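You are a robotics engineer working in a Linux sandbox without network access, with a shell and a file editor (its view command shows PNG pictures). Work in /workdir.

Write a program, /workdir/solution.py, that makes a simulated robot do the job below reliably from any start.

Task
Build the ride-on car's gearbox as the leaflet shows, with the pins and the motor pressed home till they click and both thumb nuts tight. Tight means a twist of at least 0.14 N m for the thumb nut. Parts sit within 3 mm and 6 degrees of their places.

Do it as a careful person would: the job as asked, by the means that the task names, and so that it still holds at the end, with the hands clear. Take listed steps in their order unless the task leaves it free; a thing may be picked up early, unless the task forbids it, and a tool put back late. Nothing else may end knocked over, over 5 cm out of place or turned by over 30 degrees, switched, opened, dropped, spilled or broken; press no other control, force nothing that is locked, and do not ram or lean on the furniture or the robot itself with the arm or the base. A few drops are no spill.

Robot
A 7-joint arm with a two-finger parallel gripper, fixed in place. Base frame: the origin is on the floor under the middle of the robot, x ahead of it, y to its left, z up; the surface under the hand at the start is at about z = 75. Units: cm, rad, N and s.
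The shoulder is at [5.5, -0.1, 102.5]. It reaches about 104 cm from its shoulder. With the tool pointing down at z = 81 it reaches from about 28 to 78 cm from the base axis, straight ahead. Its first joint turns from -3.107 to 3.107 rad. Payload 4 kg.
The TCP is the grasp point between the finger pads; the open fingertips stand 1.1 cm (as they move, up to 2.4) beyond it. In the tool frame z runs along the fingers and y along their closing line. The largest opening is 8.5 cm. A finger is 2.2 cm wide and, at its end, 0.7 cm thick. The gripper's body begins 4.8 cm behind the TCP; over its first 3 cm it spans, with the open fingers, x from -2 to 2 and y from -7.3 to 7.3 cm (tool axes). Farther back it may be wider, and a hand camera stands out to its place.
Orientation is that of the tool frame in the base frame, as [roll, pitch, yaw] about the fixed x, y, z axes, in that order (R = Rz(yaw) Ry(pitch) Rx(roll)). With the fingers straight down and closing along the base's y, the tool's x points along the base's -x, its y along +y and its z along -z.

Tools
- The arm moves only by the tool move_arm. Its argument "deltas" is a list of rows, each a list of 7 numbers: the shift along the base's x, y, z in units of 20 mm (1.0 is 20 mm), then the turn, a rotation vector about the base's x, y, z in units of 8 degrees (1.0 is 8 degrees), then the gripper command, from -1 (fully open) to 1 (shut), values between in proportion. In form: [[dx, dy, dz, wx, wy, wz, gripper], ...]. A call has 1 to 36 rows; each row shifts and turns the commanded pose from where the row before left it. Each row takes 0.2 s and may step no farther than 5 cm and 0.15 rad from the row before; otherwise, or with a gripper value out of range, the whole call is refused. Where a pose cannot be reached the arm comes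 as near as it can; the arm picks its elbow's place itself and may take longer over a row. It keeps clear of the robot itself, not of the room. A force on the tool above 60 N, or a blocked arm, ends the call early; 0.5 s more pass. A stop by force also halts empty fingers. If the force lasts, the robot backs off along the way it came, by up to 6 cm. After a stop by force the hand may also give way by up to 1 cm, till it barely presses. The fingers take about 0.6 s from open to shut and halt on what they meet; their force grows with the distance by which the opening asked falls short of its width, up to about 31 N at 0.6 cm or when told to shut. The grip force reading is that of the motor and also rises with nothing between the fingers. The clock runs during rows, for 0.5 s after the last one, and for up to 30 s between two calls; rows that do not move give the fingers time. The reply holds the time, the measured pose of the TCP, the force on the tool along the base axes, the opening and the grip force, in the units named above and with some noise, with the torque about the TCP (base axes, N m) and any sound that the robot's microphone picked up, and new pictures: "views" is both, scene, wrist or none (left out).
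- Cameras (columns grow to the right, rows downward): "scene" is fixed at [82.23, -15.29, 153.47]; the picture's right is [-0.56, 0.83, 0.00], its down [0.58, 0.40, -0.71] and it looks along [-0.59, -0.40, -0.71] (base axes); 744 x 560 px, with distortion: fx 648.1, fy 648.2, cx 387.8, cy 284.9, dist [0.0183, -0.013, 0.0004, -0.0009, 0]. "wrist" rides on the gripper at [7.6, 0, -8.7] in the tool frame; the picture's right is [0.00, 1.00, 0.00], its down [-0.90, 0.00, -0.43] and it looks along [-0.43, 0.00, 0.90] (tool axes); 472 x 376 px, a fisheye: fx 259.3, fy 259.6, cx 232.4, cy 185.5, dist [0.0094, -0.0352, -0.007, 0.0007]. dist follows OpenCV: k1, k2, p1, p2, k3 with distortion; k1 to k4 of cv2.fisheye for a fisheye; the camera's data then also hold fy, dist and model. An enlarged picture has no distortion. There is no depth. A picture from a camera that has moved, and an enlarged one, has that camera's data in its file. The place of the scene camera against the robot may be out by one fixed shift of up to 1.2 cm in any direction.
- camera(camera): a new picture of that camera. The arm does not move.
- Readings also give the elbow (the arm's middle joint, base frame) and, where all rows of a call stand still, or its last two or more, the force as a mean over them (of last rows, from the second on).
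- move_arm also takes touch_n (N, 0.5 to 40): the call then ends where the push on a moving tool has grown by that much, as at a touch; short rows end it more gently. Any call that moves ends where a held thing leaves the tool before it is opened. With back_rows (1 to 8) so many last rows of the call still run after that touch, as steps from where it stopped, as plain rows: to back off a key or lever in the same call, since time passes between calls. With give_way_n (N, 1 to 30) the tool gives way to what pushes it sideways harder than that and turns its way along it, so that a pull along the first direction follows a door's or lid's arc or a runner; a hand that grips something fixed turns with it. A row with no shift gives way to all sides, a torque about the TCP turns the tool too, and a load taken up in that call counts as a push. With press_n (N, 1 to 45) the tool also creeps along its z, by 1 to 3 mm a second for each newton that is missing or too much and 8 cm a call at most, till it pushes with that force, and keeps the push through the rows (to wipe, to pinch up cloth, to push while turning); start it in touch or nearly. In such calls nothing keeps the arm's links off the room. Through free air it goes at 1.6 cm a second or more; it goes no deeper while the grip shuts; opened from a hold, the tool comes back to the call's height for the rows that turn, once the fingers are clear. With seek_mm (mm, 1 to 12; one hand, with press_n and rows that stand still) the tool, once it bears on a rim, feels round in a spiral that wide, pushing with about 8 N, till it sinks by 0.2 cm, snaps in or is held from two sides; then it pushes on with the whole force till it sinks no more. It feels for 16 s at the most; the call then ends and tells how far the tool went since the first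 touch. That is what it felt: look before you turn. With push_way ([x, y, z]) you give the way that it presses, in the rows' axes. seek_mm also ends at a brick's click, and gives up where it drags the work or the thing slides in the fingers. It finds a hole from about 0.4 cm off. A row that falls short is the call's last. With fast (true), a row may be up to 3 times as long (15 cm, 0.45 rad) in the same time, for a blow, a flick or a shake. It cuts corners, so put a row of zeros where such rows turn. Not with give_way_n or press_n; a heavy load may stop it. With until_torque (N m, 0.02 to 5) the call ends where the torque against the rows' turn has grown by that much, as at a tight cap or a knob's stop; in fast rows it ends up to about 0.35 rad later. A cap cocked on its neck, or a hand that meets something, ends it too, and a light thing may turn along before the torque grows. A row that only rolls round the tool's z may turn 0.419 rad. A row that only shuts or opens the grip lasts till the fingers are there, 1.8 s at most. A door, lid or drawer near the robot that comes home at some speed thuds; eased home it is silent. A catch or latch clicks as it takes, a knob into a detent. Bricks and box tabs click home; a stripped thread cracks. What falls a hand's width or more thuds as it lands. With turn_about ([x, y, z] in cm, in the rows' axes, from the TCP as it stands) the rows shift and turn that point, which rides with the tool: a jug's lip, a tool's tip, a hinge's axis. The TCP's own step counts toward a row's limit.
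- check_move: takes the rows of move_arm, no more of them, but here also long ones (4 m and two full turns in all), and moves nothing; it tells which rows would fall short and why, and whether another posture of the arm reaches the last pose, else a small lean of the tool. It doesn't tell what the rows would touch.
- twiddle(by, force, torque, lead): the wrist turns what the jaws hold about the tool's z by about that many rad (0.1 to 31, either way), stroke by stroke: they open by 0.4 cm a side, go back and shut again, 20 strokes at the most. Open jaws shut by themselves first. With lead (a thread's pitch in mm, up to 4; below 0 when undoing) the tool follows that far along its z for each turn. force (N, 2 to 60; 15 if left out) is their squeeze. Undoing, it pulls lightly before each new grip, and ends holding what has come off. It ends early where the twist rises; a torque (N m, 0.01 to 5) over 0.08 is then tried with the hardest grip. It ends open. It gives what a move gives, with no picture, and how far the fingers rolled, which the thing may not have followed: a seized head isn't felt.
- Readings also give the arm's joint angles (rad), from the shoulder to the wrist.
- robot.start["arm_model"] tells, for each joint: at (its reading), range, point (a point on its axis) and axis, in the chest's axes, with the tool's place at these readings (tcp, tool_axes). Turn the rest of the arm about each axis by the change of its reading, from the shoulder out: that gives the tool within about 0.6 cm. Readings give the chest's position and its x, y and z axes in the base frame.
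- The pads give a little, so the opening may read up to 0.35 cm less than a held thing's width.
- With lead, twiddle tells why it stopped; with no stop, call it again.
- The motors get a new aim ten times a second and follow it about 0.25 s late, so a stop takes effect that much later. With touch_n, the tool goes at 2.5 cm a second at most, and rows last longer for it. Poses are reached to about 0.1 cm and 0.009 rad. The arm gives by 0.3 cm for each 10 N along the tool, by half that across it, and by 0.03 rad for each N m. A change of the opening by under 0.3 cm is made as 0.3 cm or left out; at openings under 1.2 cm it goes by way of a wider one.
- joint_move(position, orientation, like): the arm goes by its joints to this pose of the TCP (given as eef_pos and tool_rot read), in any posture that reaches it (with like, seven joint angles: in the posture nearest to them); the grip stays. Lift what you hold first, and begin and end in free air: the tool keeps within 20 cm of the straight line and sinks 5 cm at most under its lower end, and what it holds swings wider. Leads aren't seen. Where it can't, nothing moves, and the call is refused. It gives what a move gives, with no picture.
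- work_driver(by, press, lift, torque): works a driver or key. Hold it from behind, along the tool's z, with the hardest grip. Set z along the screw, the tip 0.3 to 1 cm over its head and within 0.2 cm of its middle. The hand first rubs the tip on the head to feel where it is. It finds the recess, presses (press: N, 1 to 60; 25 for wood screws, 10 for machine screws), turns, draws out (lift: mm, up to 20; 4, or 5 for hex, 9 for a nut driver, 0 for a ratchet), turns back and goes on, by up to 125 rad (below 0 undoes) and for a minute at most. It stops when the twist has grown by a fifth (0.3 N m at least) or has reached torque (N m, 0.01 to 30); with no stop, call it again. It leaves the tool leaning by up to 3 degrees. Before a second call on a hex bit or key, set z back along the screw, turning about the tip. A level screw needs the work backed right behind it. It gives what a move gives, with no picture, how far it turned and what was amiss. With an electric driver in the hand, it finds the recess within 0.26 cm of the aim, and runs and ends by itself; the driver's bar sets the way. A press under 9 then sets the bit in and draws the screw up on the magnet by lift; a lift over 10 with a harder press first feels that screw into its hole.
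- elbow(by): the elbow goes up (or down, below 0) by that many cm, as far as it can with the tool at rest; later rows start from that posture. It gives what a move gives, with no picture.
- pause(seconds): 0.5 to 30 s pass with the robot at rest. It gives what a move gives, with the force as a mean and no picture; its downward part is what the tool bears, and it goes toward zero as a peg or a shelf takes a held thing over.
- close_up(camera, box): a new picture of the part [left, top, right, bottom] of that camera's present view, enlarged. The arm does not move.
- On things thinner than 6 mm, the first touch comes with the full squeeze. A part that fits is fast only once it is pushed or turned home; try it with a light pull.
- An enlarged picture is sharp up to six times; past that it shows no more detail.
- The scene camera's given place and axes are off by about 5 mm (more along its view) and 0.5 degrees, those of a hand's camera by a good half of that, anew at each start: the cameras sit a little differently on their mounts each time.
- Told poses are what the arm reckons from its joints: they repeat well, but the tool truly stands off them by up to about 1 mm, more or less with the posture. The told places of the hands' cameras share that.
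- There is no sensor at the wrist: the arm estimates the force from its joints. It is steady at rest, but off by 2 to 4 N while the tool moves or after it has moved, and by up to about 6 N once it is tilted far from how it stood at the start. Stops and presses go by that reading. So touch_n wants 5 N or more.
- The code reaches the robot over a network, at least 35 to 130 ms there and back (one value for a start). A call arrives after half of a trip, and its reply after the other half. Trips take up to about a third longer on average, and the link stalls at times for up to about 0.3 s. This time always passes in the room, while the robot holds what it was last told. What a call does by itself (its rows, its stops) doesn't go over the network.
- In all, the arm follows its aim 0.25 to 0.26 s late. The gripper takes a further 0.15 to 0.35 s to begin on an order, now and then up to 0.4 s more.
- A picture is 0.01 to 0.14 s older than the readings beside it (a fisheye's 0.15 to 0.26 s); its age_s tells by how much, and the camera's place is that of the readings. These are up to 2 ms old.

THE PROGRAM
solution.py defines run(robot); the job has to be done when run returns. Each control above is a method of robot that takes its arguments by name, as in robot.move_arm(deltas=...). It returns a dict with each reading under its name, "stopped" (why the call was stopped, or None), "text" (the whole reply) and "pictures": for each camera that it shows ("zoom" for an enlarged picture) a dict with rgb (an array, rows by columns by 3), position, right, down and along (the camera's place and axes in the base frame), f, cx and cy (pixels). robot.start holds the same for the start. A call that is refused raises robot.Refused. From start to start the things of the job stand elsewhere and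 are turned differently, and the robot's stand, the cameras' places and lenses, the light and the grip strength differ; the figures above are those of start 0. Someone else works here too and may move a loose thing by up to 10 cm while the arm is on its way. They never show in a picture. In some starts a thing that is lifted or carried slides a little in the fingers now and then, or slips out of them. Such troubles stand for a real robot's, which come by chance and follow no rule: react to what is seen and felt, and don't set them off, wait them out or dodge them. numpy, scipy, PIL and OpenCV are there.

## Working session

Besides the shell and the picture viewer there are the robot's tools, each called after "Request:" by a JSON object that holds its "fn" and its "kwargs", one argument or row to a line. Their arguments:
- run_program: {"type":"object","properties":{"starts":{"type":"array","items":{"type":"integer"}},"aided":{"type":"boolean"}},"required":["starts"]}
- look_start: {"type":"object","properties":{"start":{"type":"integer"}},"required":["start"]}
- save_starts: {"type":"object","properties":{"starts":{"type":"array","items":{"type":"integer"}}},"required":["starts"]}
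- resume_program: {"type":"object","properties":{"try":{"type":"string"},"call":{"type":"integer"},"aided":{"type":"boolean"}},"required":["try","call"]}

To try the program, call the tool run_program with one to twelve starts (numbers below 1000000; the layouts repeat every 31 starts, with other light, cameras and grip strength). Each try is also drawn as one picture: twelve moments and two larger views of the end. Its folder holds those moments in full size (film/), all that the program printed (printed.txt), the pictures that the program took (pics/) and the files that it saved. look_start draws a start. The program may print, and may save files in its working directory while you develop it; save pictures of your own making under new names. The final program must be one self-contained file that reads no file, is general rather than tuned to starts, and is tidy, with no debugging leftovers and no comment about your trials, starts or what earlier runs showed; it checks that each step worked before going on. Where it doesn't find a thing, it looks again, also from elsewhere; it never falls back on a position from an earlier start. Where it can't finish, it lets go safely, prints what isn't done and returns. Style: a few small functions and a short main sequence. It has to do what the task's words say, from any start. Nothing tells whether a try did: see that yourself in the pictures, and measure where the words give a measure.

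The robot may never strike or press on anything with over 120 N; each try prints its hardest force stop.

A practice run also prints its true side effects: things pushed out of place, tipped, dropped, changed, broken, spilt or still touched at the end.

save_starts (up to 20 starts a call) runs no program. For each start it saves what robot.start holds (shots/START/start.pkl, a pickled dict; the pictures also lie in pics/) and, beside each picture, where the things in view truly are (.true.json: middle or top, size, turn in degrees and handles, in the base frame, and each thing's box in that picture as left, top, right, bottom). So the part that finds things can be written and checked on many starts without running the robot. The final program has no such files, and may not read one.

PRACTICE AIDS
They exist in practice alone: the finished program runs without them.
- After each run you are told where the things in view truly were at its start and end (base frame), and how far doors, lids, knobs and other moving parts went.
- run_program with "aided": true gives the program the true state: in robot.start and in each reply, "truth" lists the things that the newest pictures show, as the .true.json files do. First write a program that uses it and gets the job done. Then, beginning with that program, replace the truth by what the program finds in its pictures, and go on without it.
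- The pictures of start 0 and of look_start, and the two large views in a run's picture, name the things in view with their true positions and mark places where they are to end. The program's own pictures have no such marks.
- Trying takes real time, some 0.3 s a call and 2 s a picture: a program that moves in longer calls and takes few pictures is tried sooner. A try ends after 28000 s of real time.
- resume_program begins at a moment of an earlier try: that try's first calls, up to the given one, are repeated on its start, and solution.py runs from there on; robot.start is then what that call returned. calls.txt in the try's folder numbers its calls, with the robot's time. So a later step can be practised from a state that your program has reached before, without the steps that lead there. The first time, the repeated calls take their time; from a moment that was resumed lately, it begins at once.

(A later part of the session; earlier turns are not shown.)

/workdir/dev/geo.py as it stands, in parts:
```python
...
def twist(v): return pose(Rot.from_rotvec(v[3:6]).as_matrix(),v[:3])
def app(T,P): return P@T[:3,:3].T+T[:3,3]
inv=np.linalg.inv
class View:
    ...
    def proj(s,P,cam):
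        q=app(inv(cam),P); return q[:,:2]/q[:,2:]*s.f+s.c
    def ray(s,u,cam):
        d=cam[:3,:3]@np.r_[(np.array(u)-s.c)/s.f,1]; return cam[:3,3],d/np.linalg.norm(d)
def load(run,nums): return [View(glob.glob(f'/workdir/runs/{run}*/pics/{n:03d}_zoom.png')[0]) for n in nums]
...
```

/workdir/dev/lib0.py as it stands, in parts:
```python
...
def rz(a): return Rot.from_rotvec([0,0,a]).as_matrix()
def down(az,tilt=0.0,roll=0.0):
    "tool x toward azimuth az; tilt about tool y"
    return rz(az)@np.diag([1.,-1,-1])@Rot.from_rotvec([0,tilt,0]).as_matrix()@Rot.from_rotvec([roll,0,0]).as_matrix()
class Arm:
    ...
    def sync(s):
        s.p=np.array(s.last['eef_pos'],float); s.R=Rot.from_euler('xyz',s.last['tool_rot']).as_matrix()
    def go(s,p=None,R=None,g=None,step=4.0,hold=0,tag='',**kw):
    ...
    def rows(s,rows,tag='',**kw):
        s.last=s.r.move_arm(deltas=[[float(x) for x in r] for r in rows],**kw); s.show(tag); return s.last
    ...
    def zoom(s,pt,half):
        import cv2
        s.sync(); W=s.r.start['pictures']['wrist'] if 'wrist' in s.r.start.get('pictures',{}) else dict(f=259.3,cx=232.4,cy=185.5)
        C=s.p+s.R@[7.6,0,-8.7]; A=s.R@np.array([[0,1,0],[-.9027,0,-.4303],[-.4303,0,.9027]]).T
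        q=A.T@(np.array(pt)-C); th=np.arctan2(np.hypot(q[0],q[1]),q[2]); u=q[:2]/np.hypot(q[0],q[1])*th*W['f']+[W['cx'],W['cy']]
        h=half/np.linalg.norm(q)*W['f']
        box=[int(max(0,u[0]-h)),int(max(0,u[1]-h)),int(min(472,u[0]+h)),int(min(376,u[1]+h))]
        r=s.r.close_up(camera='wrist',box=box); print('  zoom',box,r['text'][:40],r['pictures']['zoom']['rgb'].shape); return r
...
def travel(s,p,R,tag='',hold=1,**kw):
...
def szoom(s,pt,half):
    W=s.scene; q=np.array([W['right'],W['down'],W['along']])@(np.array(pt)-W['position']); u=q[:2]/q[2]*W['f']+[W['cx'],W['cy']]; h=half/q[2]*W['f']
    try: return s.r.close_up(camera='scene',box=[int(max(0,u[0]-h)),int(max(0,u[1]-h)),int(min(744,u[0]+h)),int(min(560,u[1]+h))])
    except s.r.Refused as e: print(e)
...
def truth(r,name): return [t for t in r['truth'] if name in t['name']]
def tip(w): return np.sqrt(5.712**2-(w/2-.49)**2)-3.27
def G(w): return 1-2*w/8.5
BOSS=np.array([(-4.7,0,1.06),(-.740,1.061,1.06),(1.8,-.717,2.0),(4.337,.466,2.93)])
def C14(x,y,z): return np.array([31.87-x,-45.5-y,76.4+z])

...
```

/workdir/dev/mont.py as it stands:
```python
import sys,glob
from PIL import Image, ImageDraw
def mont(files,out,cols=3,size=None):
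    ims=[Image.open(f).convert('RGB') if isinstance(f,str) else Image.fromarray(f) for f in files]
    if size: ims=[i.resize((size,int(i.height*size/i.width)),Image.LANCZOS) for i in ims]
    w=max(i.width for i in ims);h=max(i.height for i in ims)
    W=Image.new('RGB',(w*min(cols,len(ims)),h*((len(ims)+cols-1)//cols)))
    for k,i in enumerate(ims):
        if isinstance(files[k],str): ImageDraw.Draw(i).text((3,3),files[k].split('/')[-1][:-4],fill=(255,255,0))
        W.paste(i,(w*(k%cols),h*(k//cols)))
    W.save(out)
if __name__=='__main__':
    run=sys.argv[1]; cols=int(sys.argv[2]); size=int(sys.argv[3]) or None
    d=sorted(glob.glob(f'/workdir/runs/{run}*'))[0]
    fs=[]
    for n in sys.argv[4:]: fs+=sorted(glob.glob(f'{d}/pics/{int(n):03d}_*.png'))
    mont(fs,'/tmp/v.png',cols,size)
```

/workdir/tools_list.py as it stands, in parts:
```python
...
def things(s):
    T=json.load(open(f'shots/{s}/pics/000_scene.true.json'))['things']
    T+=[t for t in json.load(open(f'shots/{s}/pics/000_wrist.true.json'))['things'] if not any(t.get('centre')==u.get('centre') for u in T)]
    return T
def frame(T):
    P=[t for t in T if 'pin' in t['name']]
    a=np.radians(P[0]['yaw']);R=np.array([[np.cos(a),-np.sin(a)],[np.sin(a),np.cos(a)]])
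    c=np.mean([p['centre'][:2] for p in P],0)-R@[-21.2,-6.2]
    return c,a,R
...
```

View /tmp/v.png

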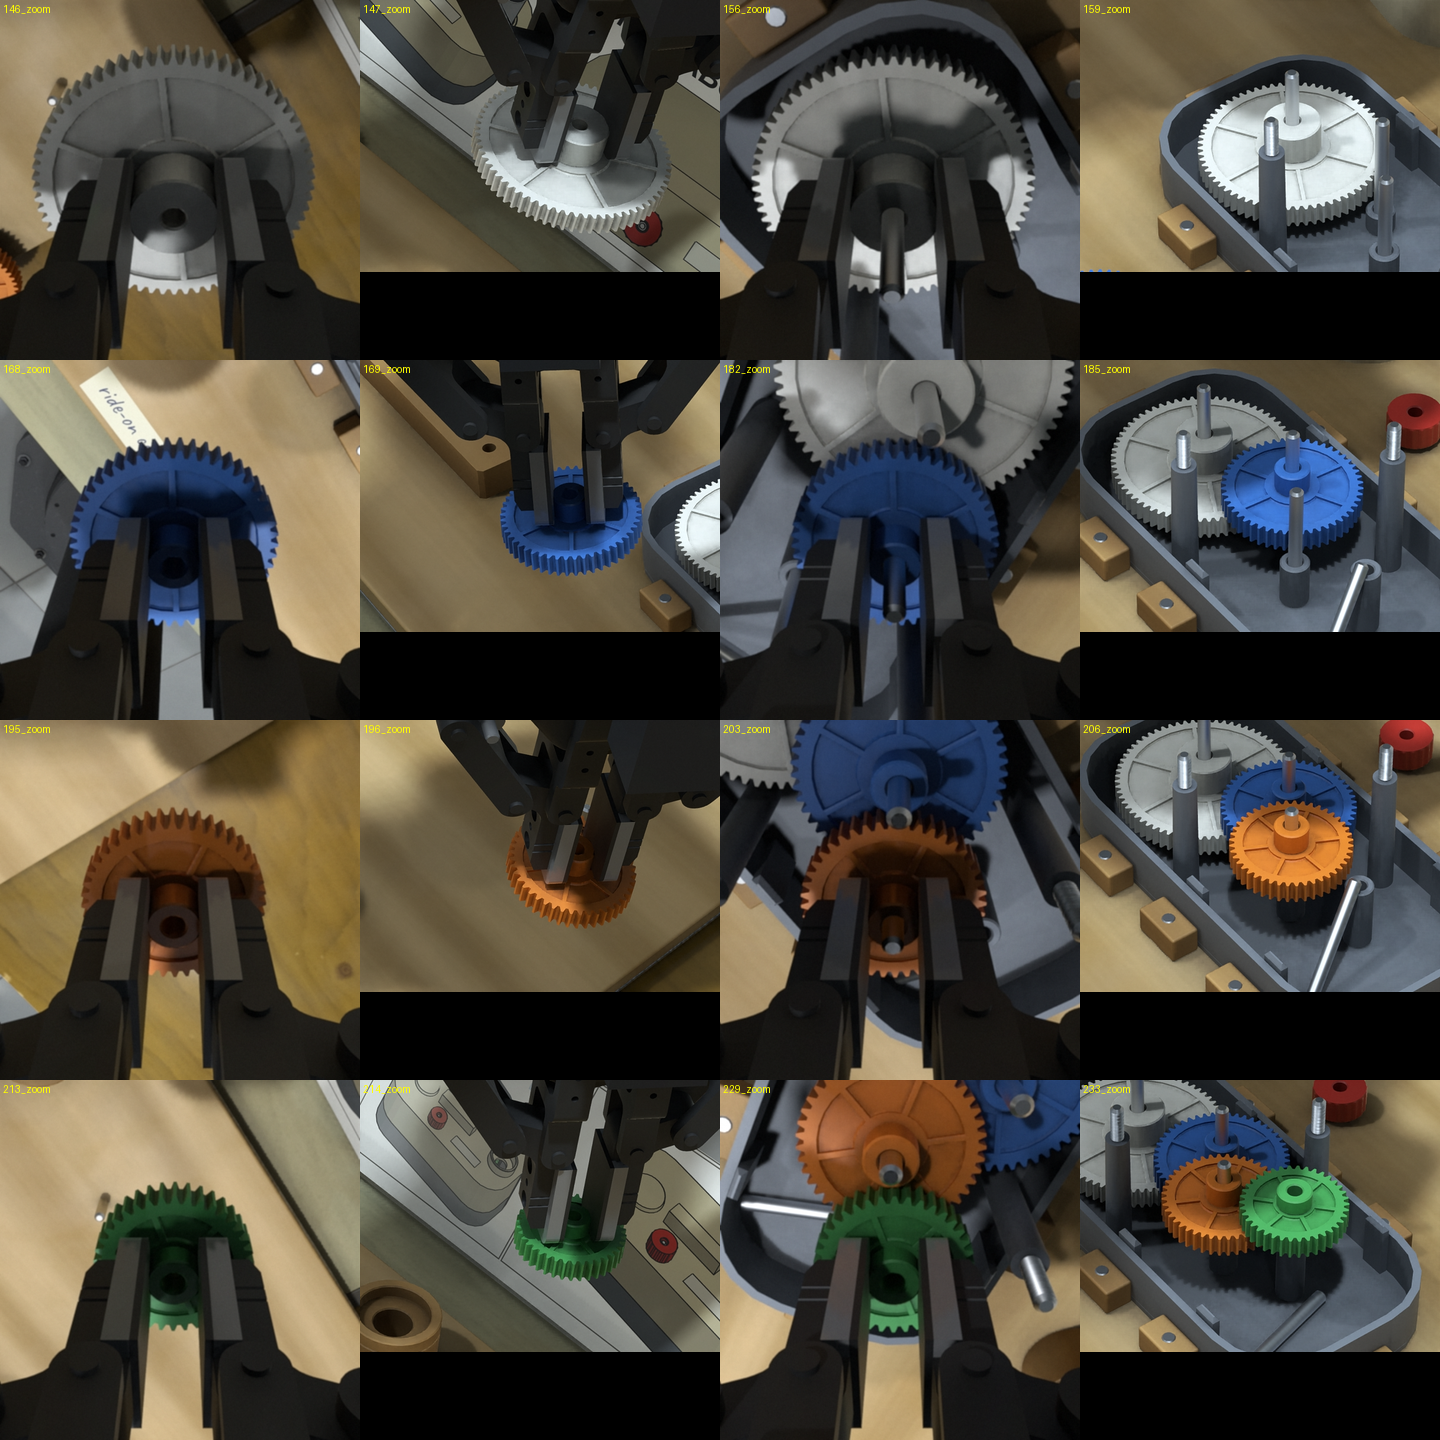

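```bash
cd /workdir; grep -vE "^(  zoom)" runs/009*/log.txt | sed -E "s/'mean force[^']*'//" | cut -c1-170 | awk '{for(i=1;i<=NF;i++) if($i=="t"){t=$(i+1);break}} t>72 && t<134' | grep -vE "^ t" | cut -c1-150 | awk 'NR<=14 || NR>=18' | head -56
```

```text
fine t 72.6 [30.11, -44.81, 84.52] err [ 0.04 -0.03 -0.02] 0.0016 F [1.2, 3.3, -1.0] T [-0.53, 0.14, 0.17] w 0.47 35.1 []
fine t 73.6 [30.03, -44.77, 84.54] err [-0.04  0.01  0.  ] 0.0016 F [1.6, 2.4, -1.9] T [-0.34, 0.22, 0.14] w 0.47 35.6 []
fine t 74.7 [30.04, -44.77, 84.53] err [-0.03  0.01 -0.01] 0.0075 F [0.4, 3.1, -1.2] T [-0.5, 0.08, 0.12] w 0.47 35.7 []
down 1.99 t 75.7 [30.13, -44.82, 84.32]  F [-0.3, 2.5, -2.0] T [-0.36, -0.09, 0.12] w 0.47 35.5 []
down 1.78 t 76.7 [30.1, -44.8, 84.09]  F [0.8, 2.6, -3.2] T [-0.39, 0.06, 0.08] w 0.47 35.6 []
down 1.55 t 77.8 [30.09, -44.82, 83.89]  F [0.4, 1.8, 0.3] T [-0.27, -0.04, 0.02] w 0.47 35.0 []
down 1.35 t 78.8 [30.08, -44.82, 83.67]  F [2.2, 3.5, -0.4] T [-0.51, 0.23, 0.07] w 0.47 35.8 []
down 1.13 t 79.8 [30.08, -44.8, 83.55]  F [1.1, 2.2, -1.0] T [-0.29, 0.13, 0.04] w 0.47 35.8 []
down 1.01 t 80.9 [30.09, -44.81, 83.33]  F [1.1, 2.6, 1.4] T [-0.38, 0.17, 0.11] w 0.47 36.0 []
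down 0.79 t 81.9 [30.08, -44.84, 83.21]  F [-1.6, 3.0, 3.4] T [-0.45, -0.24, 0.13] w 0.47 36.4 []
down 0.67 t 83.0 [30.09, -44.83, 83.13]  F [-0.9, 3.7, 5.3] T [-0.5, -0.08, 0.16] w 0.47 36.0 []
down 0.59 t 84.0 [30.1, -44.82, 83.01]  F [-0.6, 3.7, 6.6] T [-0.34, -0.03, 0.15] w 0.47 35.5 []
down 0.47 t 85.0 [30.1, -44.83, 82.91]  F [-0.8, 4.4, 9.7] T [-0.29, 0.0, 0.14] w 0.47 35.6 []
down 0.37 t 86.1 [30.11, -44.86, 82.86]  F [-1.6, 4.5, 11.6] T [-0.23, -0.07, 0.15] w 0.47 35.9 []
fine t 96.1 [58.18, -39.41, 82.25] err [ 0.01 -0.11  0.01] 0.0006 F [1.4, 2.6, -1.0] T [-0.51, 0.2, -0.06] w 1.81 0.1 []
fine t 97.1 [58.15, -39.27, 82.25] err [-0.02  0.03  0.01] 0.0006 F [0.2, 1.8, 0.8] T [-0.34, -0.02, 0.01] w 1.81 0.0 []
fine t 98.2 [58.15, -39.27, 82.23] err [-0.02  0.03 -0.01] 0.0006 F [0.3, 1.7, 0.8] T [-0.32, -0.01, 0.01] w 1.81 0.1 []
over t 104.5 [27.47, -45.99, 85.47] err [-0.06 -0.02  0.  ] 0.0000 F [0.6, 2.4, -2.0] T [-0.42, 0.19, 0.03] w 0.47 35.8 []
fine t 105.6 [27.61, -45.95, 85.48] err [0.08 0.02 0.01] 0.0006 F [0.7, 2.2, -0.9] T [-0.42, 0.21, -0.03] w 0.47 36.2 []
fine t 106.6 [27.54, -45.93, 85.48] err [0.01 0.04 0.01] 0.0006 F [1.0, 2.3, -2.4] T [-0.43, 0.22, 0.03] w 0.47 35.9 []
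fine t 107.6 [27.46, -46.01, 85.48] err [-0.07 -0.04  0.01] 0.0006 F [0.4, 2.6, -3.6] T [-0.47, 0.16, 0.02] w 0.47 36.0 []
fine t 108.7 [27.63, -45.96, 85.48] err [0.1  0.01 0.01] 0.0006 F [1.3, 1.6, -3.6] T [-0.36, 0.28, -0.01] w 0.47 35.7 []
down 2.94 t 109.7 [27.62, -46.02, 85.33]  F [0.2, 3.1, 0.6] T [-0.49, 0.1, 0.07] w 0.47 35.4 []
down 2.79 t 110.8 [27.62, -46.02, 85.32]  F [-0.3, 4.1, 4.5] T [-0.44, 0.11, 0.07] w 0.47 35.5 []
down 2.78 t 111.8 [27.63, -46.04, 85.32]  F [-0.7, 4.9, 8.3] T [-0.41, 0.12, 0.07] w 0.47 35.9 []
down 2.78 t 112.8 [27.62, -46.03, 85.32]  F [-0.9, 4.0, 10.9] T [-0.51, 0.08, 0.07] w 0.47 35.9 []
down 2.78 t 113.9 [27.6, -46.11, 85.3]  F [-1.1, 4.7, 14.2] T [-0.51, 0.14, 0.09] w 0.47 35.9 []
down 2.76 t 114.9 [27.65, -46.16, 85.28]  F [-1.4, 4.8, 15.5] T [-0.59, 0.13, 0.08] w 0.47 36.3 []
down 2.74 t 116.0 [27.62, -46.29, 85.05]  F [-2.5, 2.2, 17.8] T [-0.36, -0.07, -0.12] w 0.47 35.9 []
down 2.51 t 117.0 [27.61, -46.31, 84.92]  F [-2.4, 1.7, 17.6] T [-0.45, -0.01, -0.1] w 0.47 35.7 []
down 2.38 t 118.0 [27.62, -46.31, 84.69]  F [-2.4, 2.0, 17.6] T [-0.58, -0.01, -0.04] w 0.47 35.0 []
down 2.15 t 119.1 [27.63, -46.3, 84.55]  F [-3.1, 1.4, 17.8] T [-0.43, -0.17, -0.03] w 0.47 36.1 []
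down 2.01 t 120.1 [27.65, -46.29, 84.34]  F [-2.9, 0.5, 16.5] T [-0.33, -0.04, -0.04] w 0.47 36.0 []
down 1.80 t 121.1 [27.66, -46.32, 84.1]  F [-1.8, 2.8, 17.3] T [-0.62, 0.05, 0.01] w 0.47 35.3 []
down 1.56 t 122.2 [27.65, -46.24, 83.9]  F [-2.1, 2.3, 18.2] T [-0.46, -0.06, 0.04] w 0.47 35.7 []
down 1.36 t 123.2 [27.65, -46.26, 83.67]  F [-2.9, 3.2, 17.8] T [-0.56, -0.07, 0.03] w 0.47 35.5 []
down 1.13 t 124.3 [27.66, -46.28, 83.55]  F [-2.3, 2.2, 15.8] T [-0.42, 0.03, 0.02] w 0.47 35.8 []
down 1.01 t 125.3 [27.66, -46.26, 83.35]  F [-1.7, 2.4, 16.6] T [-0.54, -0.02, 0.05] w 0.47 35.7 []
down 0.81 t 126.3 [27.69, -46.27, 83.12]  F [-2.0, 4.3, 20.0] T [-0.77, 0.09, 0.06] w 0.47 35.3 []
down 0.58 t 127.4 [27.66, -46.25, 82.94]  F [-1.6, 4.0, 19.4] T [-0.78, 0.05, 0.08] w 0.47 36.0 []
down 0.40 t 128.4 [27.66, -46.23, 82.63]  F [-2.6, 2.2, 19.3] T [-0.43, -0.04, -0.02] w 0.47 35.7 []
down 0.09 t 129.5 [27.69, -46.23, 82.47]  F [-1.8, 2.8, 18.6] T [-0.47, 0.09, -0.01] w 0.47 35.6 []
down -0.07 t 130.5 [27.7, -46.21, 82.29]  F [-1.0, 1.4, 17.4] T [-0.21, 0.18, 0.03] w 0.47 35.8 []
down -0.25 t 131.5 [27.67, -46.22, 82.11]  F [-1.4, 2.2, 17.6] T [-0.32, 0.1, 0.08] w 0.47 35.3 []
down -0.43 t 132.6 [27.68, -46.25, 81.88]  F [-1.0, 2.8, 18.1] T [-0.34, 0.16, 0.13] w 0.47 36.0 []
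```

```bash
cd /workdir/dev; cat > e6.py <<'E'
import sys
def ident(a):
    R=down(-np.pi/2); a.travel([31,-50,95],R)
    def seq(name,steps):
        out=[];p0=a.p.copy();c=np.zeros(3)
        for d in steps:
            a.last=a.r.move_arm(deltas=[[*(float(x)/2 for x in d),0,0,0,-1]]); a.sync(); c+=d; out.append(np.round((a.p-p0-c)*100).astype(int).tolist())
        print(name,out)
    t=np.array([.85,.527,0]); r=np.array([.527,-.85,0]); z=np.array([0,0,-.15])
    seq('tang',[t*.03]*6+[-t*.03]*6+[t*.03]*4)
    seq('rad',[r*.03]*6+[-r*.03]*6+[r*.03]*4)
    seq('z',[z]*6+[-z]*4+[z]*4)
    seq('tang+z',[z+t*.03]*5+[z-t*.03]*5+[z+t*.03]*4)
    seq('rad+z',[z+r*.03]*5+[z-r*.03]*5+[z+r*.03]*4)
    seq('tiny',[t*.002]*4+[-t*.002]*4+[z*.01]*4)
    seq('big',[z*-10,z*10]*4)
def down_to(a,p,R,h):
    a.go(p+[0,0,h],R)
    for u in (.6,.35,.15,0):
        a.sync(); d=p+[0,0,h*u]-a.p; d[:2]*=.6; a.rows([[*d/2,0,0,0,a.g]],tag='app %s'%np.round(a.p-p,2))
def run(robot):
    sys.stdout=open('log.txt','w')
    a=Arm(robot); a.scene=robot.start['pictures']['scene']
    if a.p[0]<20:
        ident(a); sys.stdout.flush(); return
    R=down(-np.pi/2)
    for i,px in enumerate((-16.1,-19.5,-22.9,-26.3)):
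        a.g=G(1.8); top=C14(px,-6.2,5.2); gz=tip(.5)-2.2
        a.travel(top+[0,0,gz+5],R); a.go(top+[0,0,gz],hold=1)
        a.go(g=1,hold=2); a.go(top+[0,0,gz+6])
        b=C14(*BOSS[i]); L=5.2+gz
        a.travel(b+[0,0,L+8],R); down_to(a,b+[0,0,L+.15],R,1.2)
        z=C14(0,0,.3+L)[2]
        a.rows([[0]*6+[1]]*3,press_n=15,seek_mm=1.5,tag='seek'); print('left',a.p[2]-z)
        a.go(g=G(1.8),hold=2,tag='open'); a.go(a.p+[0,0,7])
    for i,(n,xy,H,hub,W) in enumerate((('output',(3.979,-57.593),2.0,1.05,.8),('blue',(33.37,-34.906),2.6,.65,1.7),('orange',(-.321,-43.285),2.6,.65,1.7),('green',(16.971,-57.402),2.4,.65,1.7))):
        o=np.array([*xy,76.4]); L=W+.12+tip(2*hub); a.g=G(2*hub+1.2); R=down(-np.pi/2+1)
        a.travel(o+[0,0,L+9],R); down_to(a,o+[0,0,L],R,1)
        a.go(g=1,hold=2,tag='shut '+n); a.go(o+[0,0,L+9],hold=1)
        b=C14(*BOSS[i]); t=C14(*BOSS[i][:2],5.5)
        a.travel(t+[0,0,L+4],R); down_to(a,t+[0,0,L+.15],R,1.2)
        a.go(b+[0,0,L-.3],step=.3,touch_n=7,tag='touch'); print('left',a.p[2]-b[2]-L)
        for k in range(6):
            if a.p[2]-b[2]-L<.2: break
            a.rows([[0,0,-.1,0,0,.6,1],[0,0,0,0,0,.6,1]],tag='twist'); print('left',a.p[2]-b[2]-L)
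        a.go(g=G(2*hub+.8),hold=2,tag='open'); a.go(a.p+[0,0,9])
    # cover
    yaw=-.1449; o=np.array([47.177,-59.302,76.4])+rz(yaw)@[-.5,0,0]; L=3.75+tip(1.1); a.g=G(2.6); R=down(yaw)
    a.travel(o+[0,0,L+9],R); down_to(a,o+[0,0,L],R,1); a.go(g=1,hold=2,tag='shut cover'); a.go(o+[0,0,L+10],hold=1,tag='lifted'); a.zoom(a.p-[0,0,3],9)
    R=down(-np.pi); b=C14(-.5,0,2.13)
    a.travel(b+[0,0,L+8],R); a.zoom(a.p-[0,0,3],9); down_to(a,b+[0,0,L+1.6],R,1.2); a.szoom(b,10)
    a.go(b+[0,0,L-.4],step=.3,touch_n=8,tag='touch cover'); print('left',a.p[2]-b[2]-L)
    a.go(g=G(2.4),hold=2,tag='open'); a.go(a.p+[0,0,9],views='wrist'); print(truth(a.last,'cover')); a.szoom(b,10)
    # nut 1
    o=np.array([34.58,-54.028,76.4]); L=.6+tip(2.16); R=down(0); a.g=G(3.2)
    a.travel(o+[0,0,L+12],R); down_to(a,o+[0,0,L],R,1); a.go(g=1,hold=2,tag='shut nut'); a.go(o+[0,0,L+10],hold=1,tag='lifted'); a.zoom(a.p-[0,0,2],2.5)
    b=C14(-1.6,-3.1,7.1); a.travel(b+[0,0,L+3],R); down_to(a,b+[0,0,L+.15],R,1.2)
    a.go(b+[0,0,L-1.5],step=.2,touch_n=6,tag='touch nut'); print('below stud top',b[2]+L-a.p[2]); a.szoom(b,3)
    a.last=robot.twiddle(by=6.28,force=15,torque=.2,lead=1.0); print(a.last['text']); a.sync(); a.szoom(b,3)
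    a.last=robot.camera(camera='scene'); print(truth(a.last,'nut'))
    sys.stdout.flush()
E
cat lib0.py e6.py > ../solution.py
```

```text
(no output)
```

Request:
{"fn": "run_program", "kwargs": {
  "starts": [14,0],
  "aided": true
}}

```text
start 14: the program ran to its end; ended at 264 s after 173 calls; force stops 0; side effects: gearbox cover is still touched; picture: runs/010_start14/film.png
truly, at the start (base frame, cm): output gear middle [4.0, -57.6, 77.4], turned 93.0 degrees; blue gear middle [33.4, -34.9, 77.7], turned 148.0 degrees; orange gear middle [-0.3, -43.3, 77.7], turned 63.0 degrees; green gear middle [17.0, -57.4, 77.6], turned -75.0 degrees; gearbox cover middle [47.2, -59.3, 78.8], turned -9.0 degrees; steel pin middle [58.2, -39.3, 79.0], turned 180.0 degrees; steel pin middle [54.8, -39.3, 79.0], turned 180.0 degrees; steel pin middle [51.4, -39.3, 79.0], turned 180.0 degrees; steel pin middle [48.0, -39.3, 79.0], turned 180.0 degrees; thumb nut middle [63.8, -43.4, 77.0], turned -102.0 degrees; thumb nut middle [34.6, -54.0, 77.0], turned -15.0 degrees; drive motor middle [11.4, -37.9, 79.7], turned 108.0 degrees; gearbox case middle [31.9, -45.5, 79.9], turned 180.0 degrees; gearbox job board middle [32.0, -45.5, 77.1], turned 180.0 degrees
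truly, at the end (base frame, cm): blue gear middle [28.4, -35.7, 77.7], turned 149.0 degrees; gearbox cover middle [31.5, -43.1, 82.5], turned -169.0 degrees; thumb nut middle [63.8, -43.4, 77.0], turned -102.0 degrees; thumb nut middle [34.7, -54.2, 77.0], turned -15.0 degrees; drive motor middle [11.4, -37.9, 79.7], turned 108.0 degrees; gearbox case middle [31.6, -42.9, 80.8], turned -170.0 degrees; gearbox job board middle [32.0, -45.5, 77.1], turned 180.0 degrees; test button middle [42.0, -70.0, 77.0], slid to -0.0 (shut 0.0, open 0.3); tester spring middle [44.5, -72.6, 77.5], slid to -0.0 (shut 0.0, open 0.3); screwdriver middle [56.3, -64.3, 75.8], turned -160.0 degrees; battery tester middle [42.0, -74.0, 76.5], turned 180.0 degrees; toy gearbox leaflet middle [15.0, -73.0, 88.3], turned 180.0 degrees; tester needle middle [42.8, -76.2, 76.9], turned to 0.0 degrees (shut 0.0, open 85.0)
truly, parts that move: test button slides from 0 (shut) to 3 (open) mm: -0 at the start, -0 to -0 on the way, -0 at the end; tester spring slides from 0 (shut) to 3 (open) mm: -0 at the start, -0 to -0 on the way, -0 at the end; tester needle turns from 0 (shut) to 85 (open) degrees: 0 at the start, 0 to 0 on the way, 0 at the end

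start 0: the program ran to its end; ended at 74 s after 95 calls; force stops 0; side effects: none; picture: runs/010_start0/film.png
truly, at the start (base frame, cm): output gear middle [3.8, -67.6, 77.4], turned 161.0 degrees; blue gear middle [-2.8, -44.1, 76.5], turned 141.0 degrees; orange gear middle [13.7, -45.1, 77.7], turned 161.0 degrees; green gear middle [13.9, -55.6, 77.6], turned -42.0 degrees; gearbox cover middle [60.7, -61.4, 78.8], turned 93.0 degrees; steel pin middle [58.2, -49.3, 79.0], turned 180.0 degrees; steel pin middle [54.8, -49.3, 79.0], turned 180.0 degrees; steel pin middle [51.4, -49.3, 79.0], turned 180.0 degrees; steel pin middle [48.0, -49.3, 79.0], turned 180.0 degrees; thumb nut middle [30.7, -46.4, 77.0], turned -28.0 degrees; thumb nut middle [46.2, -41.7, 77.0], turned -146.0 degrees; drive motor middle [51.0, -66.9, 79.7], turned 54.0 degrees; gearbox case middle [31.9, -55.5, 79.9], turned 180.0 degrees; gearbox job board middle [32.0, -55.5, 77.1], turned 180.0 degrees; toy gearbox leaflet middle [15.2, -83.2, 88.3], turned -180.0 degrees
truly, at the end (base frame, cm): output gear middle [3.8, -67.6, 77.4], turned 161.0 degrees; blue gear middle [-2.8, -44.1, 76.5], turned 141.0 degrees; orange gear middle [13.7, -45.1, 77.7], turned 161.0 degrees; green gear middle [13.9, -55.6, 77.6], turned -42.0 degrees; gearbox cover middle [60.7, -61.4, 78.8], turned 93.0 degrees; steel pin middle [58.2, -49.3, 79.0], turned 180.0 degrees; steel pin middle [54.8, -49.3, 79.0], turned 180.0 degrees; steel pin middle [51.4, -49.3, 79.0], turned 180.0 degrees; steel pin middle [48.0, -49.3, 79.0], turned 180.0 degrees; thumb nut middle [30.7, -46.4, 77.0], turned -28.0 degrees; thumb nut middle [46.2, -41.7, 77.0], turned -146.0 degrees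; drive motor middle [51.0, -66.9, 79.7], turned 54.0 degrees; gearbox case middle [31.9, -55.5, 79.9], turned 180.0 degrees; gearbox job board middle [32.0, -55.5, 77.1], turned 180.0 degrees; test button middle [42.0, -80.0, 77.0], slid to -0.0 (shut 0.0, open 0.3); toy gearbox leaflet middle [15.2, -83.2, 88.3], turned -180.0 degrees
truly, parts that move: test button slides from 0 (shut) to 3 (open) mm: -0 at the start, -0 to -0 on the way, -0 at the end
```

```bash
cd /workdir; cat runs/010_start0/log.txt | sed 's/, /,/g'; grep -vE "^( t|  zoom|app|open)" runs/010_start14/log.txt | sed -E "s/ T \[[^]]*\]//; s/'mean force[^']*'//" | cut -c1-260;  python3 dev/mont.py 010_start14 4 400 $(ls runs/010_start14/pics | grep zoom.png | cut -c1-3 | sed 's/^0*//'); tail -4 runs/010_start14/calls.txt
```

```text
 t 3.2 [31.1,-50.03,94.91] err [ 0.1  -0.03 -0.09] 0.0046 F [-0.2,-0.9,0.4] T [0.03,0.04,0.1] w 8.51 0.1 []
tang [[-6,-3,3],[-8,-4,4],[-2,2,2],[-4,0,4],[-8,-3,6],[2,3,6],[-6,-1,7],[-2,2,6],[0,3,6],[-5,-3,6],[-1,-1,5],[2,1,5],[-1,-1,5],[-3,-2,5],[-6,-4,5],[0,1,9]]
rad [[-3,2,1],[-4,4,0],[0,-1,0],[-2,1,-1],[-4,4,0],[2,-4,-2],[2,-6,-1],[-2,1,0],[0,-1,0],[2,-4,0],[-5,3,-2],[-1,0,-2],[-4,3,-2],[-5,5,-2],[1,-2,0],[-1,1,-1]]
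z [[-2,0,-6],[-3,2,-1],[-2,-1,-2],[0,-2,-2],[0,-1,-1],[1,-2,-2],[2,0,-6],[3,-1,1],[2,-3,-3],[-1,-1,-3],[0,-2,-1],[-1,0,-3],[0,-3,-3],[-1,-3,1]]
tang+z [[-3,-3,-5],[-3,-2,-2],[4,2,-4],[0,1,-4],[2,1,-2],[1,2,-2],[3,4,-2],[1,-3,-11],[1,0,-4],[4,3,-1],[1,3,-5],[-3,2,-4],[-4,0,-1],[3,6,1]]
rad+z [[-2,0,-9],[4,-4,-6],[2,-2,-1],[2,-1,-10],[6,-6,-6],[2,-3,1],[3,-3,-8],[5,-4,-1],[0,1,-4],[4,-1,-8],[1,3,-2],[-1,-3,-7],[0,0,-1],[7,-6,-11]]
tiny [[0,-1,5],[0,-1,4],[-1,-1,4],[-1,-1,4],[-1,-1,4],[0,-1,4],[0,-1,4],[0,-1,4],[0,-1,4],[0,-1,4],[0,-1,4],[0,-1,5]]
big [[-3,3,0],[-7,6,4],[-2,-1,3],[2,3,-1],[-9,2,5],[-2,8,0],[-5,-2,7],[-10,3,9]]
seek t 30.4 [36.63, -45.49, 82.24]  F [-1.6, 4.2, 6.2] w 0.47 35.5 [, 'the tool went since the first touch: [0.03, -0.01, -0.89]']
left 0.1030442440824828
seek t 49.4 [32.65, -46.56, 82.12]  F [2.9, 1.7, -0.6] w 0.47 35.1 [, 'the tool went since the first touch: [0.03, -0.01, -0.62]', 'heard: snap', 'stopped in row 3: it sank and bears again, or is held from two sides; ']
left -0.01695575591750753
seek t 82.3 [30.05, -44.75, 84.01]  F [0.2, 3.3, 8.2] w 0.47 35.8 [, 'the tool went since the first touch: [0.0, 0.02, -0.05]']
left 1.873044244082493
seek t 110.8 [27.57, -45.95, 82.18]  F [-0.2, 2.8, -0.2] w 0.47 35.9 [, 'the tool went since the first touch: [-0.03, 0.02, -0.67]', 'heard: snap', 'stopped in row 3: it sank and bears again, or is held from two sides; ']
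left 0.04304424408249474
shut output t 122.2 [3.99, -57.62, 79.72] err [ 0.   -0.01  0.03] 0.0000 F [-0.4, 1.9, -1.2] w 2.07 38.7 []
touch t 135.0 [36.57, -45.53, 80.89] err [ 0.   -0.03  0.4 ] 0.0000 F [0.2, 2.9, 0.9] w 2.07 38.7 ['stopped in row 17: the force on the tool changed by as much as was ask']
left 0.0955172618786082
shut blue t 145.7 [33.35, -34.95, 80.64] err [ 0.    0.03 -0.11] 0.0000 F [1.9, 2.1, -1.7] w 0.0 31.4 []
touch t 155.5 [32.63, -46.6, 84.27] err [ 0.02 -0.04  2.85] 0.0020 F [0.1, 3.2, -0.1] w 0.0 28.3 ['stopped in row 10: the force on the tool changed by as much as was ask']
left 2.5502413360983347
twist t 156.6 [32.65, -46.6, 84.26]  F [0.0, 2.7, 2.9] w 0.0 29.0 []
left 2.540241336098344
twist t 157.6 [32.65, -46.69, 84.23]  F [1.6, 3.3, 4.2] w 0.0 29.2 []
left 2.5102413360983427
twist t 158.7 [32.72, -46.69, 84.19]  F [-0.5, 2.9, 5.2] w 0.0 28.2 []
left 2.4702413360983364
twist t 159.8 [32.75, -46.75, 84.18]  F [-0.1, 4.0, 10.6] w 0.0 28.8 []
left 2.4602413360983455
twist t 160.8 [32.73, -46.83, 84.19]  F [0.1, 4.7, 13.6] w 0.0 29.8 []
left 2.4702413360983364
twist t 161.8 [32.78, -46.85, 84.18]  F [-1.0, 3.2, 17.2] w 0.0 29.0 []
left 2.4602413360983455
shut orange t 173.8 [-0.29, -43.3, 80.64] err [-0.07 -0.05  0.02] 0.0000 F [-0.3, 5.1, -1.7] w 1.27 39.1 []
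touch t 183.2 [30.16, -44.75, 86.3] err [0.09 0.03 3.94] 0.0020 F [-0.5, 2.2, -0.7] w 1.27 39.6 ['stopped in row 4: the force on the tool changed by as much as was aske']
left 3.640241336098338
twist t 184.2 [30.23, -44.77, 86.28]  F [3.2, 4.4, 1.5] w 1.27 38.8 []
left 3.620241336098342
twist t 185.4 [30.33, -44.71, 86.23]  F [3.3, 5.1, 5.3] w 1.27 38.6 []
left 3.570241336098345
twist t 186.4 [30.49, -44.58, 86.21]  F [5.2, 6.8, 10.5] w 1.27 38.6 []
left 3.5502413360983347
twist t 187.5 [30.51, -44.48, 86.17]  F [4.9, 7.4, 11.2] w 1.27 38.5 []
left 3.5102413360983427
twist t 188.5 [30.32, -44.51, 86.16]  F [1.3, 10.3, 17.2] w 1.27 39.3 []
left 3.5002413360983375
twist t 189.6 [30.24, -44.44, 86.11]  F [-0.5, 12.6, 18.0] w 1.31 38.6 []
left 3.4502413360983404
shut green t 201.5 [17.01, -57.42, 80.63] err [-0.01  0.    0.01] 0.0000 F [0.9, 1.8, -1.0] w 1.27 38.8 []
touch t 211.8 [27.5, -46.01, 83.75] err [-0.03 -0.04  0.46] 0.0000 F [0.7, 1.8, 0.7] w 1.27 38.4 ['stopped in row 11: the force on the tool changed by as much as was ask']
left 0.16024133609833413
shut cover t 224.2 [46.74, -59.28, 82.6] err [ 0.08 -0.05  0.03] 0.0020 F [1.1, 2.6, -0.1] w 1.2 38.9 []
lifted t 226.4 [46.58, -58.99, 89.2] err [-0.1   0.24 -3.39] 0.0075 F [-0.3, 1.6, -3.2] w 1.2 39.3 ['out of reach, approached as far as the arm can: row 3 (row 3: joint 4 ']
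touch cover t 238.3 [32.36, -45.52, 85.8] err [-0.01 -0.02  1.48] 0.0049 F [0.9, 3.1, -2.2] w 1.2 38.9 ['stopped in row 5: the force on the tool changed by as much as was aske']
left 1.0783151347435105
[{'name': 'gearbox cover', 'centre': [31.8, -45.5, 81.8], 'size': [18.0, 8.8, 4.9], 'yaw': 179.0, 'tilt': 5, 'foot_top_z': [78.5, 85.1]}]
shut nut t 253.0 [34.81, -54.46, 80.07] err [ 0.16 -0.17 -0.27] 0.0340 F [0.0, 2.2, 36.8] w 0.0 31.3 []
lifted t 254.0 [34.83, -54.42, 80.07] err [ 0.25 -0.39 -9.34] 0.0028 F [-0.3, 2.8, 2.3] w 0.0 31.0 ['stopped in row 1: the held thing left the tool; the commanded pose is ']
touch nut t 261.2 [33.55, -42.56, 87.32] err [ 0.08 -0.16  2.31] 0.0112 F [-0.8, 1.8, 1.1] w 0.0 31.4 ['stopped in row 3: the force on the tool changed by as much as was aske']
below stud top -0.8085526491922792
clock: 263.5
eef_pos: [33.5, -42.4, 87.34]
tool_rot: [-3.138, 0.0, 0.002]
force: [0.3, 0.8, -1.2]
mean force: [0.43, 0.9, -1.1]
wrist_torque: [-0.19, 0.22, 0.19]
grip_width: 0.0
grasp_force: 31.4
joint angles: [-1.042, 0.637, -0.068, 1.546, 0.047, 0.962, 0.962]
elbow: [18.11, -21.89, 136.3]
chest position: [0.0, -0.0, 102.48]
chest axes: [[1.0, 0.0, 0.0], [0.0, 1.0, 0.0], [0.0, 0.0, 1.0]]
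fingers rolled: 0.0
strokes: 0
stopped: the jaws are shut, and hold nothing
[{'name': 'thumb nut', 'centre': [63.8, -43.4, 77.0], 'size': [2.2, 2.2, 1.3], 'yaw': -102.0, 'tilt': 0, 'foot_top_z': [76.4, 77.7]}, {'name': 'thumb nut', 'centre': [34.7, -54.2, 77.0], 'size': [2.2, 2.2, 1.3], 'yaw': -15.0, 'tilt': 0, 'foot_top_z': [76.4, 77
170 261.4 s close_up
171 263.5 s twiddle
172 263.6 s close_up
173 263.8 s camera
```

View /tmp/v.png

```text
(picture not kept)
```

```bash
cd /workdir
cd dev; cat > g_fix.py <<'E'
from geo import *
import sys,pickle; sys.path.insert(0,'..')
from tools_list import things,frame
V=load('004',[1,6,9,10]); T=twist([31.86,-55.5,76.4,0,0,np.pi])
def on(v,u,z,cam):
    o,d=v.ray(u,cam); return app(inv(T),o+d*(76.4+z-o[2])/d[2]).round(2)
kn=[(1,(333,69),(2.4,3.1,7.1)),(1,(418,231),(-1.6,-3.1,7.1)),(1,(285,374),(-4.7,0,1.15)),(1,(437,150),(4.337,.466,3.05)),(2,(476,70),(-16.1,-6.2,5.2)),(2,(226,355),(-26.3,-6.2,5.2)),(3,(262,145),(28.07,12.1,2.0)),(3,(517,387),(18.17,-10.4,2.6))]
o=least_squares(lambda y:np.r_[np.concatenate([V[i].proj(app(T,np.array([p])),V[i].told@twist(y))[0]-u for i,u,p in kn]),y[:3],y[3:]*50],np.zeros(6)); print(o.x,o.fun.round(1)); cam=V[0].told@twist(o.x)
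print('rack holes',[on(V[2],(486,146),z,cam) for z in(1.2,1.4,1.6)])
print('rack corners top',[on(V[2],u,1.4,cam) for u in((542,138),(186,432),(246,480))],'bottom',on(V[2],(252,507),0,cam))
print('stand top',[on(V[3],(91,336),z,cam) for z in(2.4,2.8)],'bottom front',on(V[3],(102,399),0,cam),'edge',on(V[3],(56,340),2.8,cam))
print('pegs',[(on(V[3],a,0,cam),on(V[3],b,1.5,cam)) for a,b in(((220,315),(220,297)),((320,214),(321,197)),((527,313),(529,294)),((439,417),(440,399)))])
print('clamps',[on(V[1],u,1.0,cam) for u in((187,482),(425,438),(502,349),(575,265),(460,422),(419,467))],on(V[1],(418,492),0,cam))
print('board',[on(V[3],u,0,cam) for u in((278,121),(693,293))])
print('leaflet bottom',[on(V[0],u,-1.4,cam) for u in((337,556),(620,299))],'top',[on(V[0],u,25.1,cam) for u in((126,227),(484,12))])
# colours
from collections import defaultdict
D=defaultdict(list)
for s in range(20):
    d=pickle.load(open(f'../shots/{s}/start.pkl','rb')); TT=things(s); c,a,R=frame(TT); B=twist([*c,76.4,0,0,a])
    for cn,p in d['pictures'].items():
        def col(P):
            q=(P-p['position'])@np.array([p['right'],p['down'],p['along']]).T; u=q[:,:2]/q[:,2:]
            if cn=='wrist': r=np.linalg.norm(u,axis=1,keepdims=True); th=np.arctan(r); k=p['dist']; u=u/r*th*(1+k[0]*th**2+k[1]*th**4+k[2]*th**6)
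            u=np.round(u*p['f']+[p['cx'],p['cy']]).astype(int); h,w=p['rgb'].shape[:2]; ok=(u[:,0]>0)&(u[:,0]<w)&(u[:,1]>0)&(u[:,1]<(h if cn=='scene' else 230))&(q[:,2]>0)
            if ok.mean()<.2: return None
            x=np.log(p['rgb'][u[ok,1],u[ok,0]]+8.); return np.median(np.c_[x[:,0]-x[:,1],x[:,2]-x[:,1],x.mean(1)],0)
        g=np.random.rand(600,3)*[60,24,0]-[30,12,0]; w=col(app(B,g))
        if w is None: continue
        D[cn,'board'].append(w)
        for n,P in (('case',g*[.2,.2,1]+[0,0,.5]),('olive',g*[.2,.1,1]+[-38,-5,-1.4]),('brown',g*[.1,.3,1]+[42,0,-1.4])):
            x=col(app(B,P))
            if x is not None: D[cn,n].append(x-w)
        for t in TT:
            n=t['name']
            if not(n.endswith('gear') or 'nut' in n or 'cover' in n or 'motor' in n) or t['tilt']>5: continue
            P=np.array(t['centre'])+np.random.uniform(-1,1,(60,3))*np.array([1,1,0])*t['size'][1]*.28+[0,0,2.9 if 'motor' in n else 1.2 if 'cover' in n else .2]
            x=col(P)
            if x is not None: D[cn,n].append(x-w)
for k in sorted(D,key=lambda k:k[::-1]): x=np.array(D[k]); print(k,len(x),np.median(x,0).round(2),np.percentile(x,8,0).round(2),np.percentile(x,92,0).round(2))
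E
python3 g_fix.py
```

```text
[-6.77290033e-02 -5.96777591e-01  6.04551646e-01 -4.43107583e-04
 -4.38747429e-03  2.04033975e-03] [-0.7 -0.5  0.1 -0.5  0.4  1.   0.9  1.1 -0.5 -0.6  0.2 -0.1 -0.4 -1.1
 -0.2  0.6 -0.1 -0.6  0.6 -0.  -0.2  0.1]
rack holes [array([-16.05,  -6.15,   1.2 ]), array([-16.14,  -6.24,   1.4 ]), array([-16.23,  -6.33,   1.6 ])]
rack corners top [array([-15.05,  -7.4 ,   1.4 ]), array([-27.31,  -5.02,   1.4 ]), array([-27.42,  -7.21,   1.4 ])] bottom [-27.49  -7.23   0.  ]
stand top [array([ 9.08, 10.34,  2.4 ]), array([ 8.77, 10.07,  2.8 ])] bottom front [7.46 8.54 0.  ] edge [ 7.49 11.42  2.8 ]
pegs [(array([16.31,  7.01,  0.  ]), array([16.2 ,  6.91,  1.5 ])), (array([26.63,  7.01,  0.  ]), array([26.45,  6.87,  1.5 ])), (array([25.96, -7.06,  0.  ]), array([25.89, -7.06,  1.5 ])), (array([16.34, -7.02,  0.  ]), array([16.2 , -7.05,  1.5 ]))]
clamps [array([-9.57,  0.07,  1.  ]), array([-4.16, -4.98,  1.  ]), array([ 0.05, -4.98,  1.  ]), array([ 4.24, -4.99,  1.  ]), array([-3.05, -5.53,  1.  ]), array([-5.16, -5.47,  1.  ])] [-5.36 -5.54  0.  ]
board [array([32.57, 13.88,  0.  ]), array([ 32.59, -14.01,   0.  ])]
leaflet bottom [array([-3.86, 18.43, -1.4 ]), array([38.12, 18.53, -1.4 ])] top [array([-4.18, 33.14, 25.1 ]), array([37.52, 33.11, 25.1 ])]Traceback (most recent call last):
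  File "/workdir/dev/g_fix.py", line 20, in <module>
    d=pickle.load(open(f'../shots/{s}/start.pkl','rb')); TT=things(s); c,a,R=frame(TT); B=twist([*c,76.4,0,0,a])
                                                            ~~~~~~^^^
  File "/workdir/dev/../tools_list.py", line 3, in things
    T=json.load(open(f'shots/{s}/pics/000_scene.true.json'))['things']
                ~~~~^^^^^^^^^^^^^^^^^^^^^^^^^^^^^^^^^^^^^^^
FileNotFoundError: [Errno 2] No such file or directory: 'shots/0/pics/000_scene.true.json'
```

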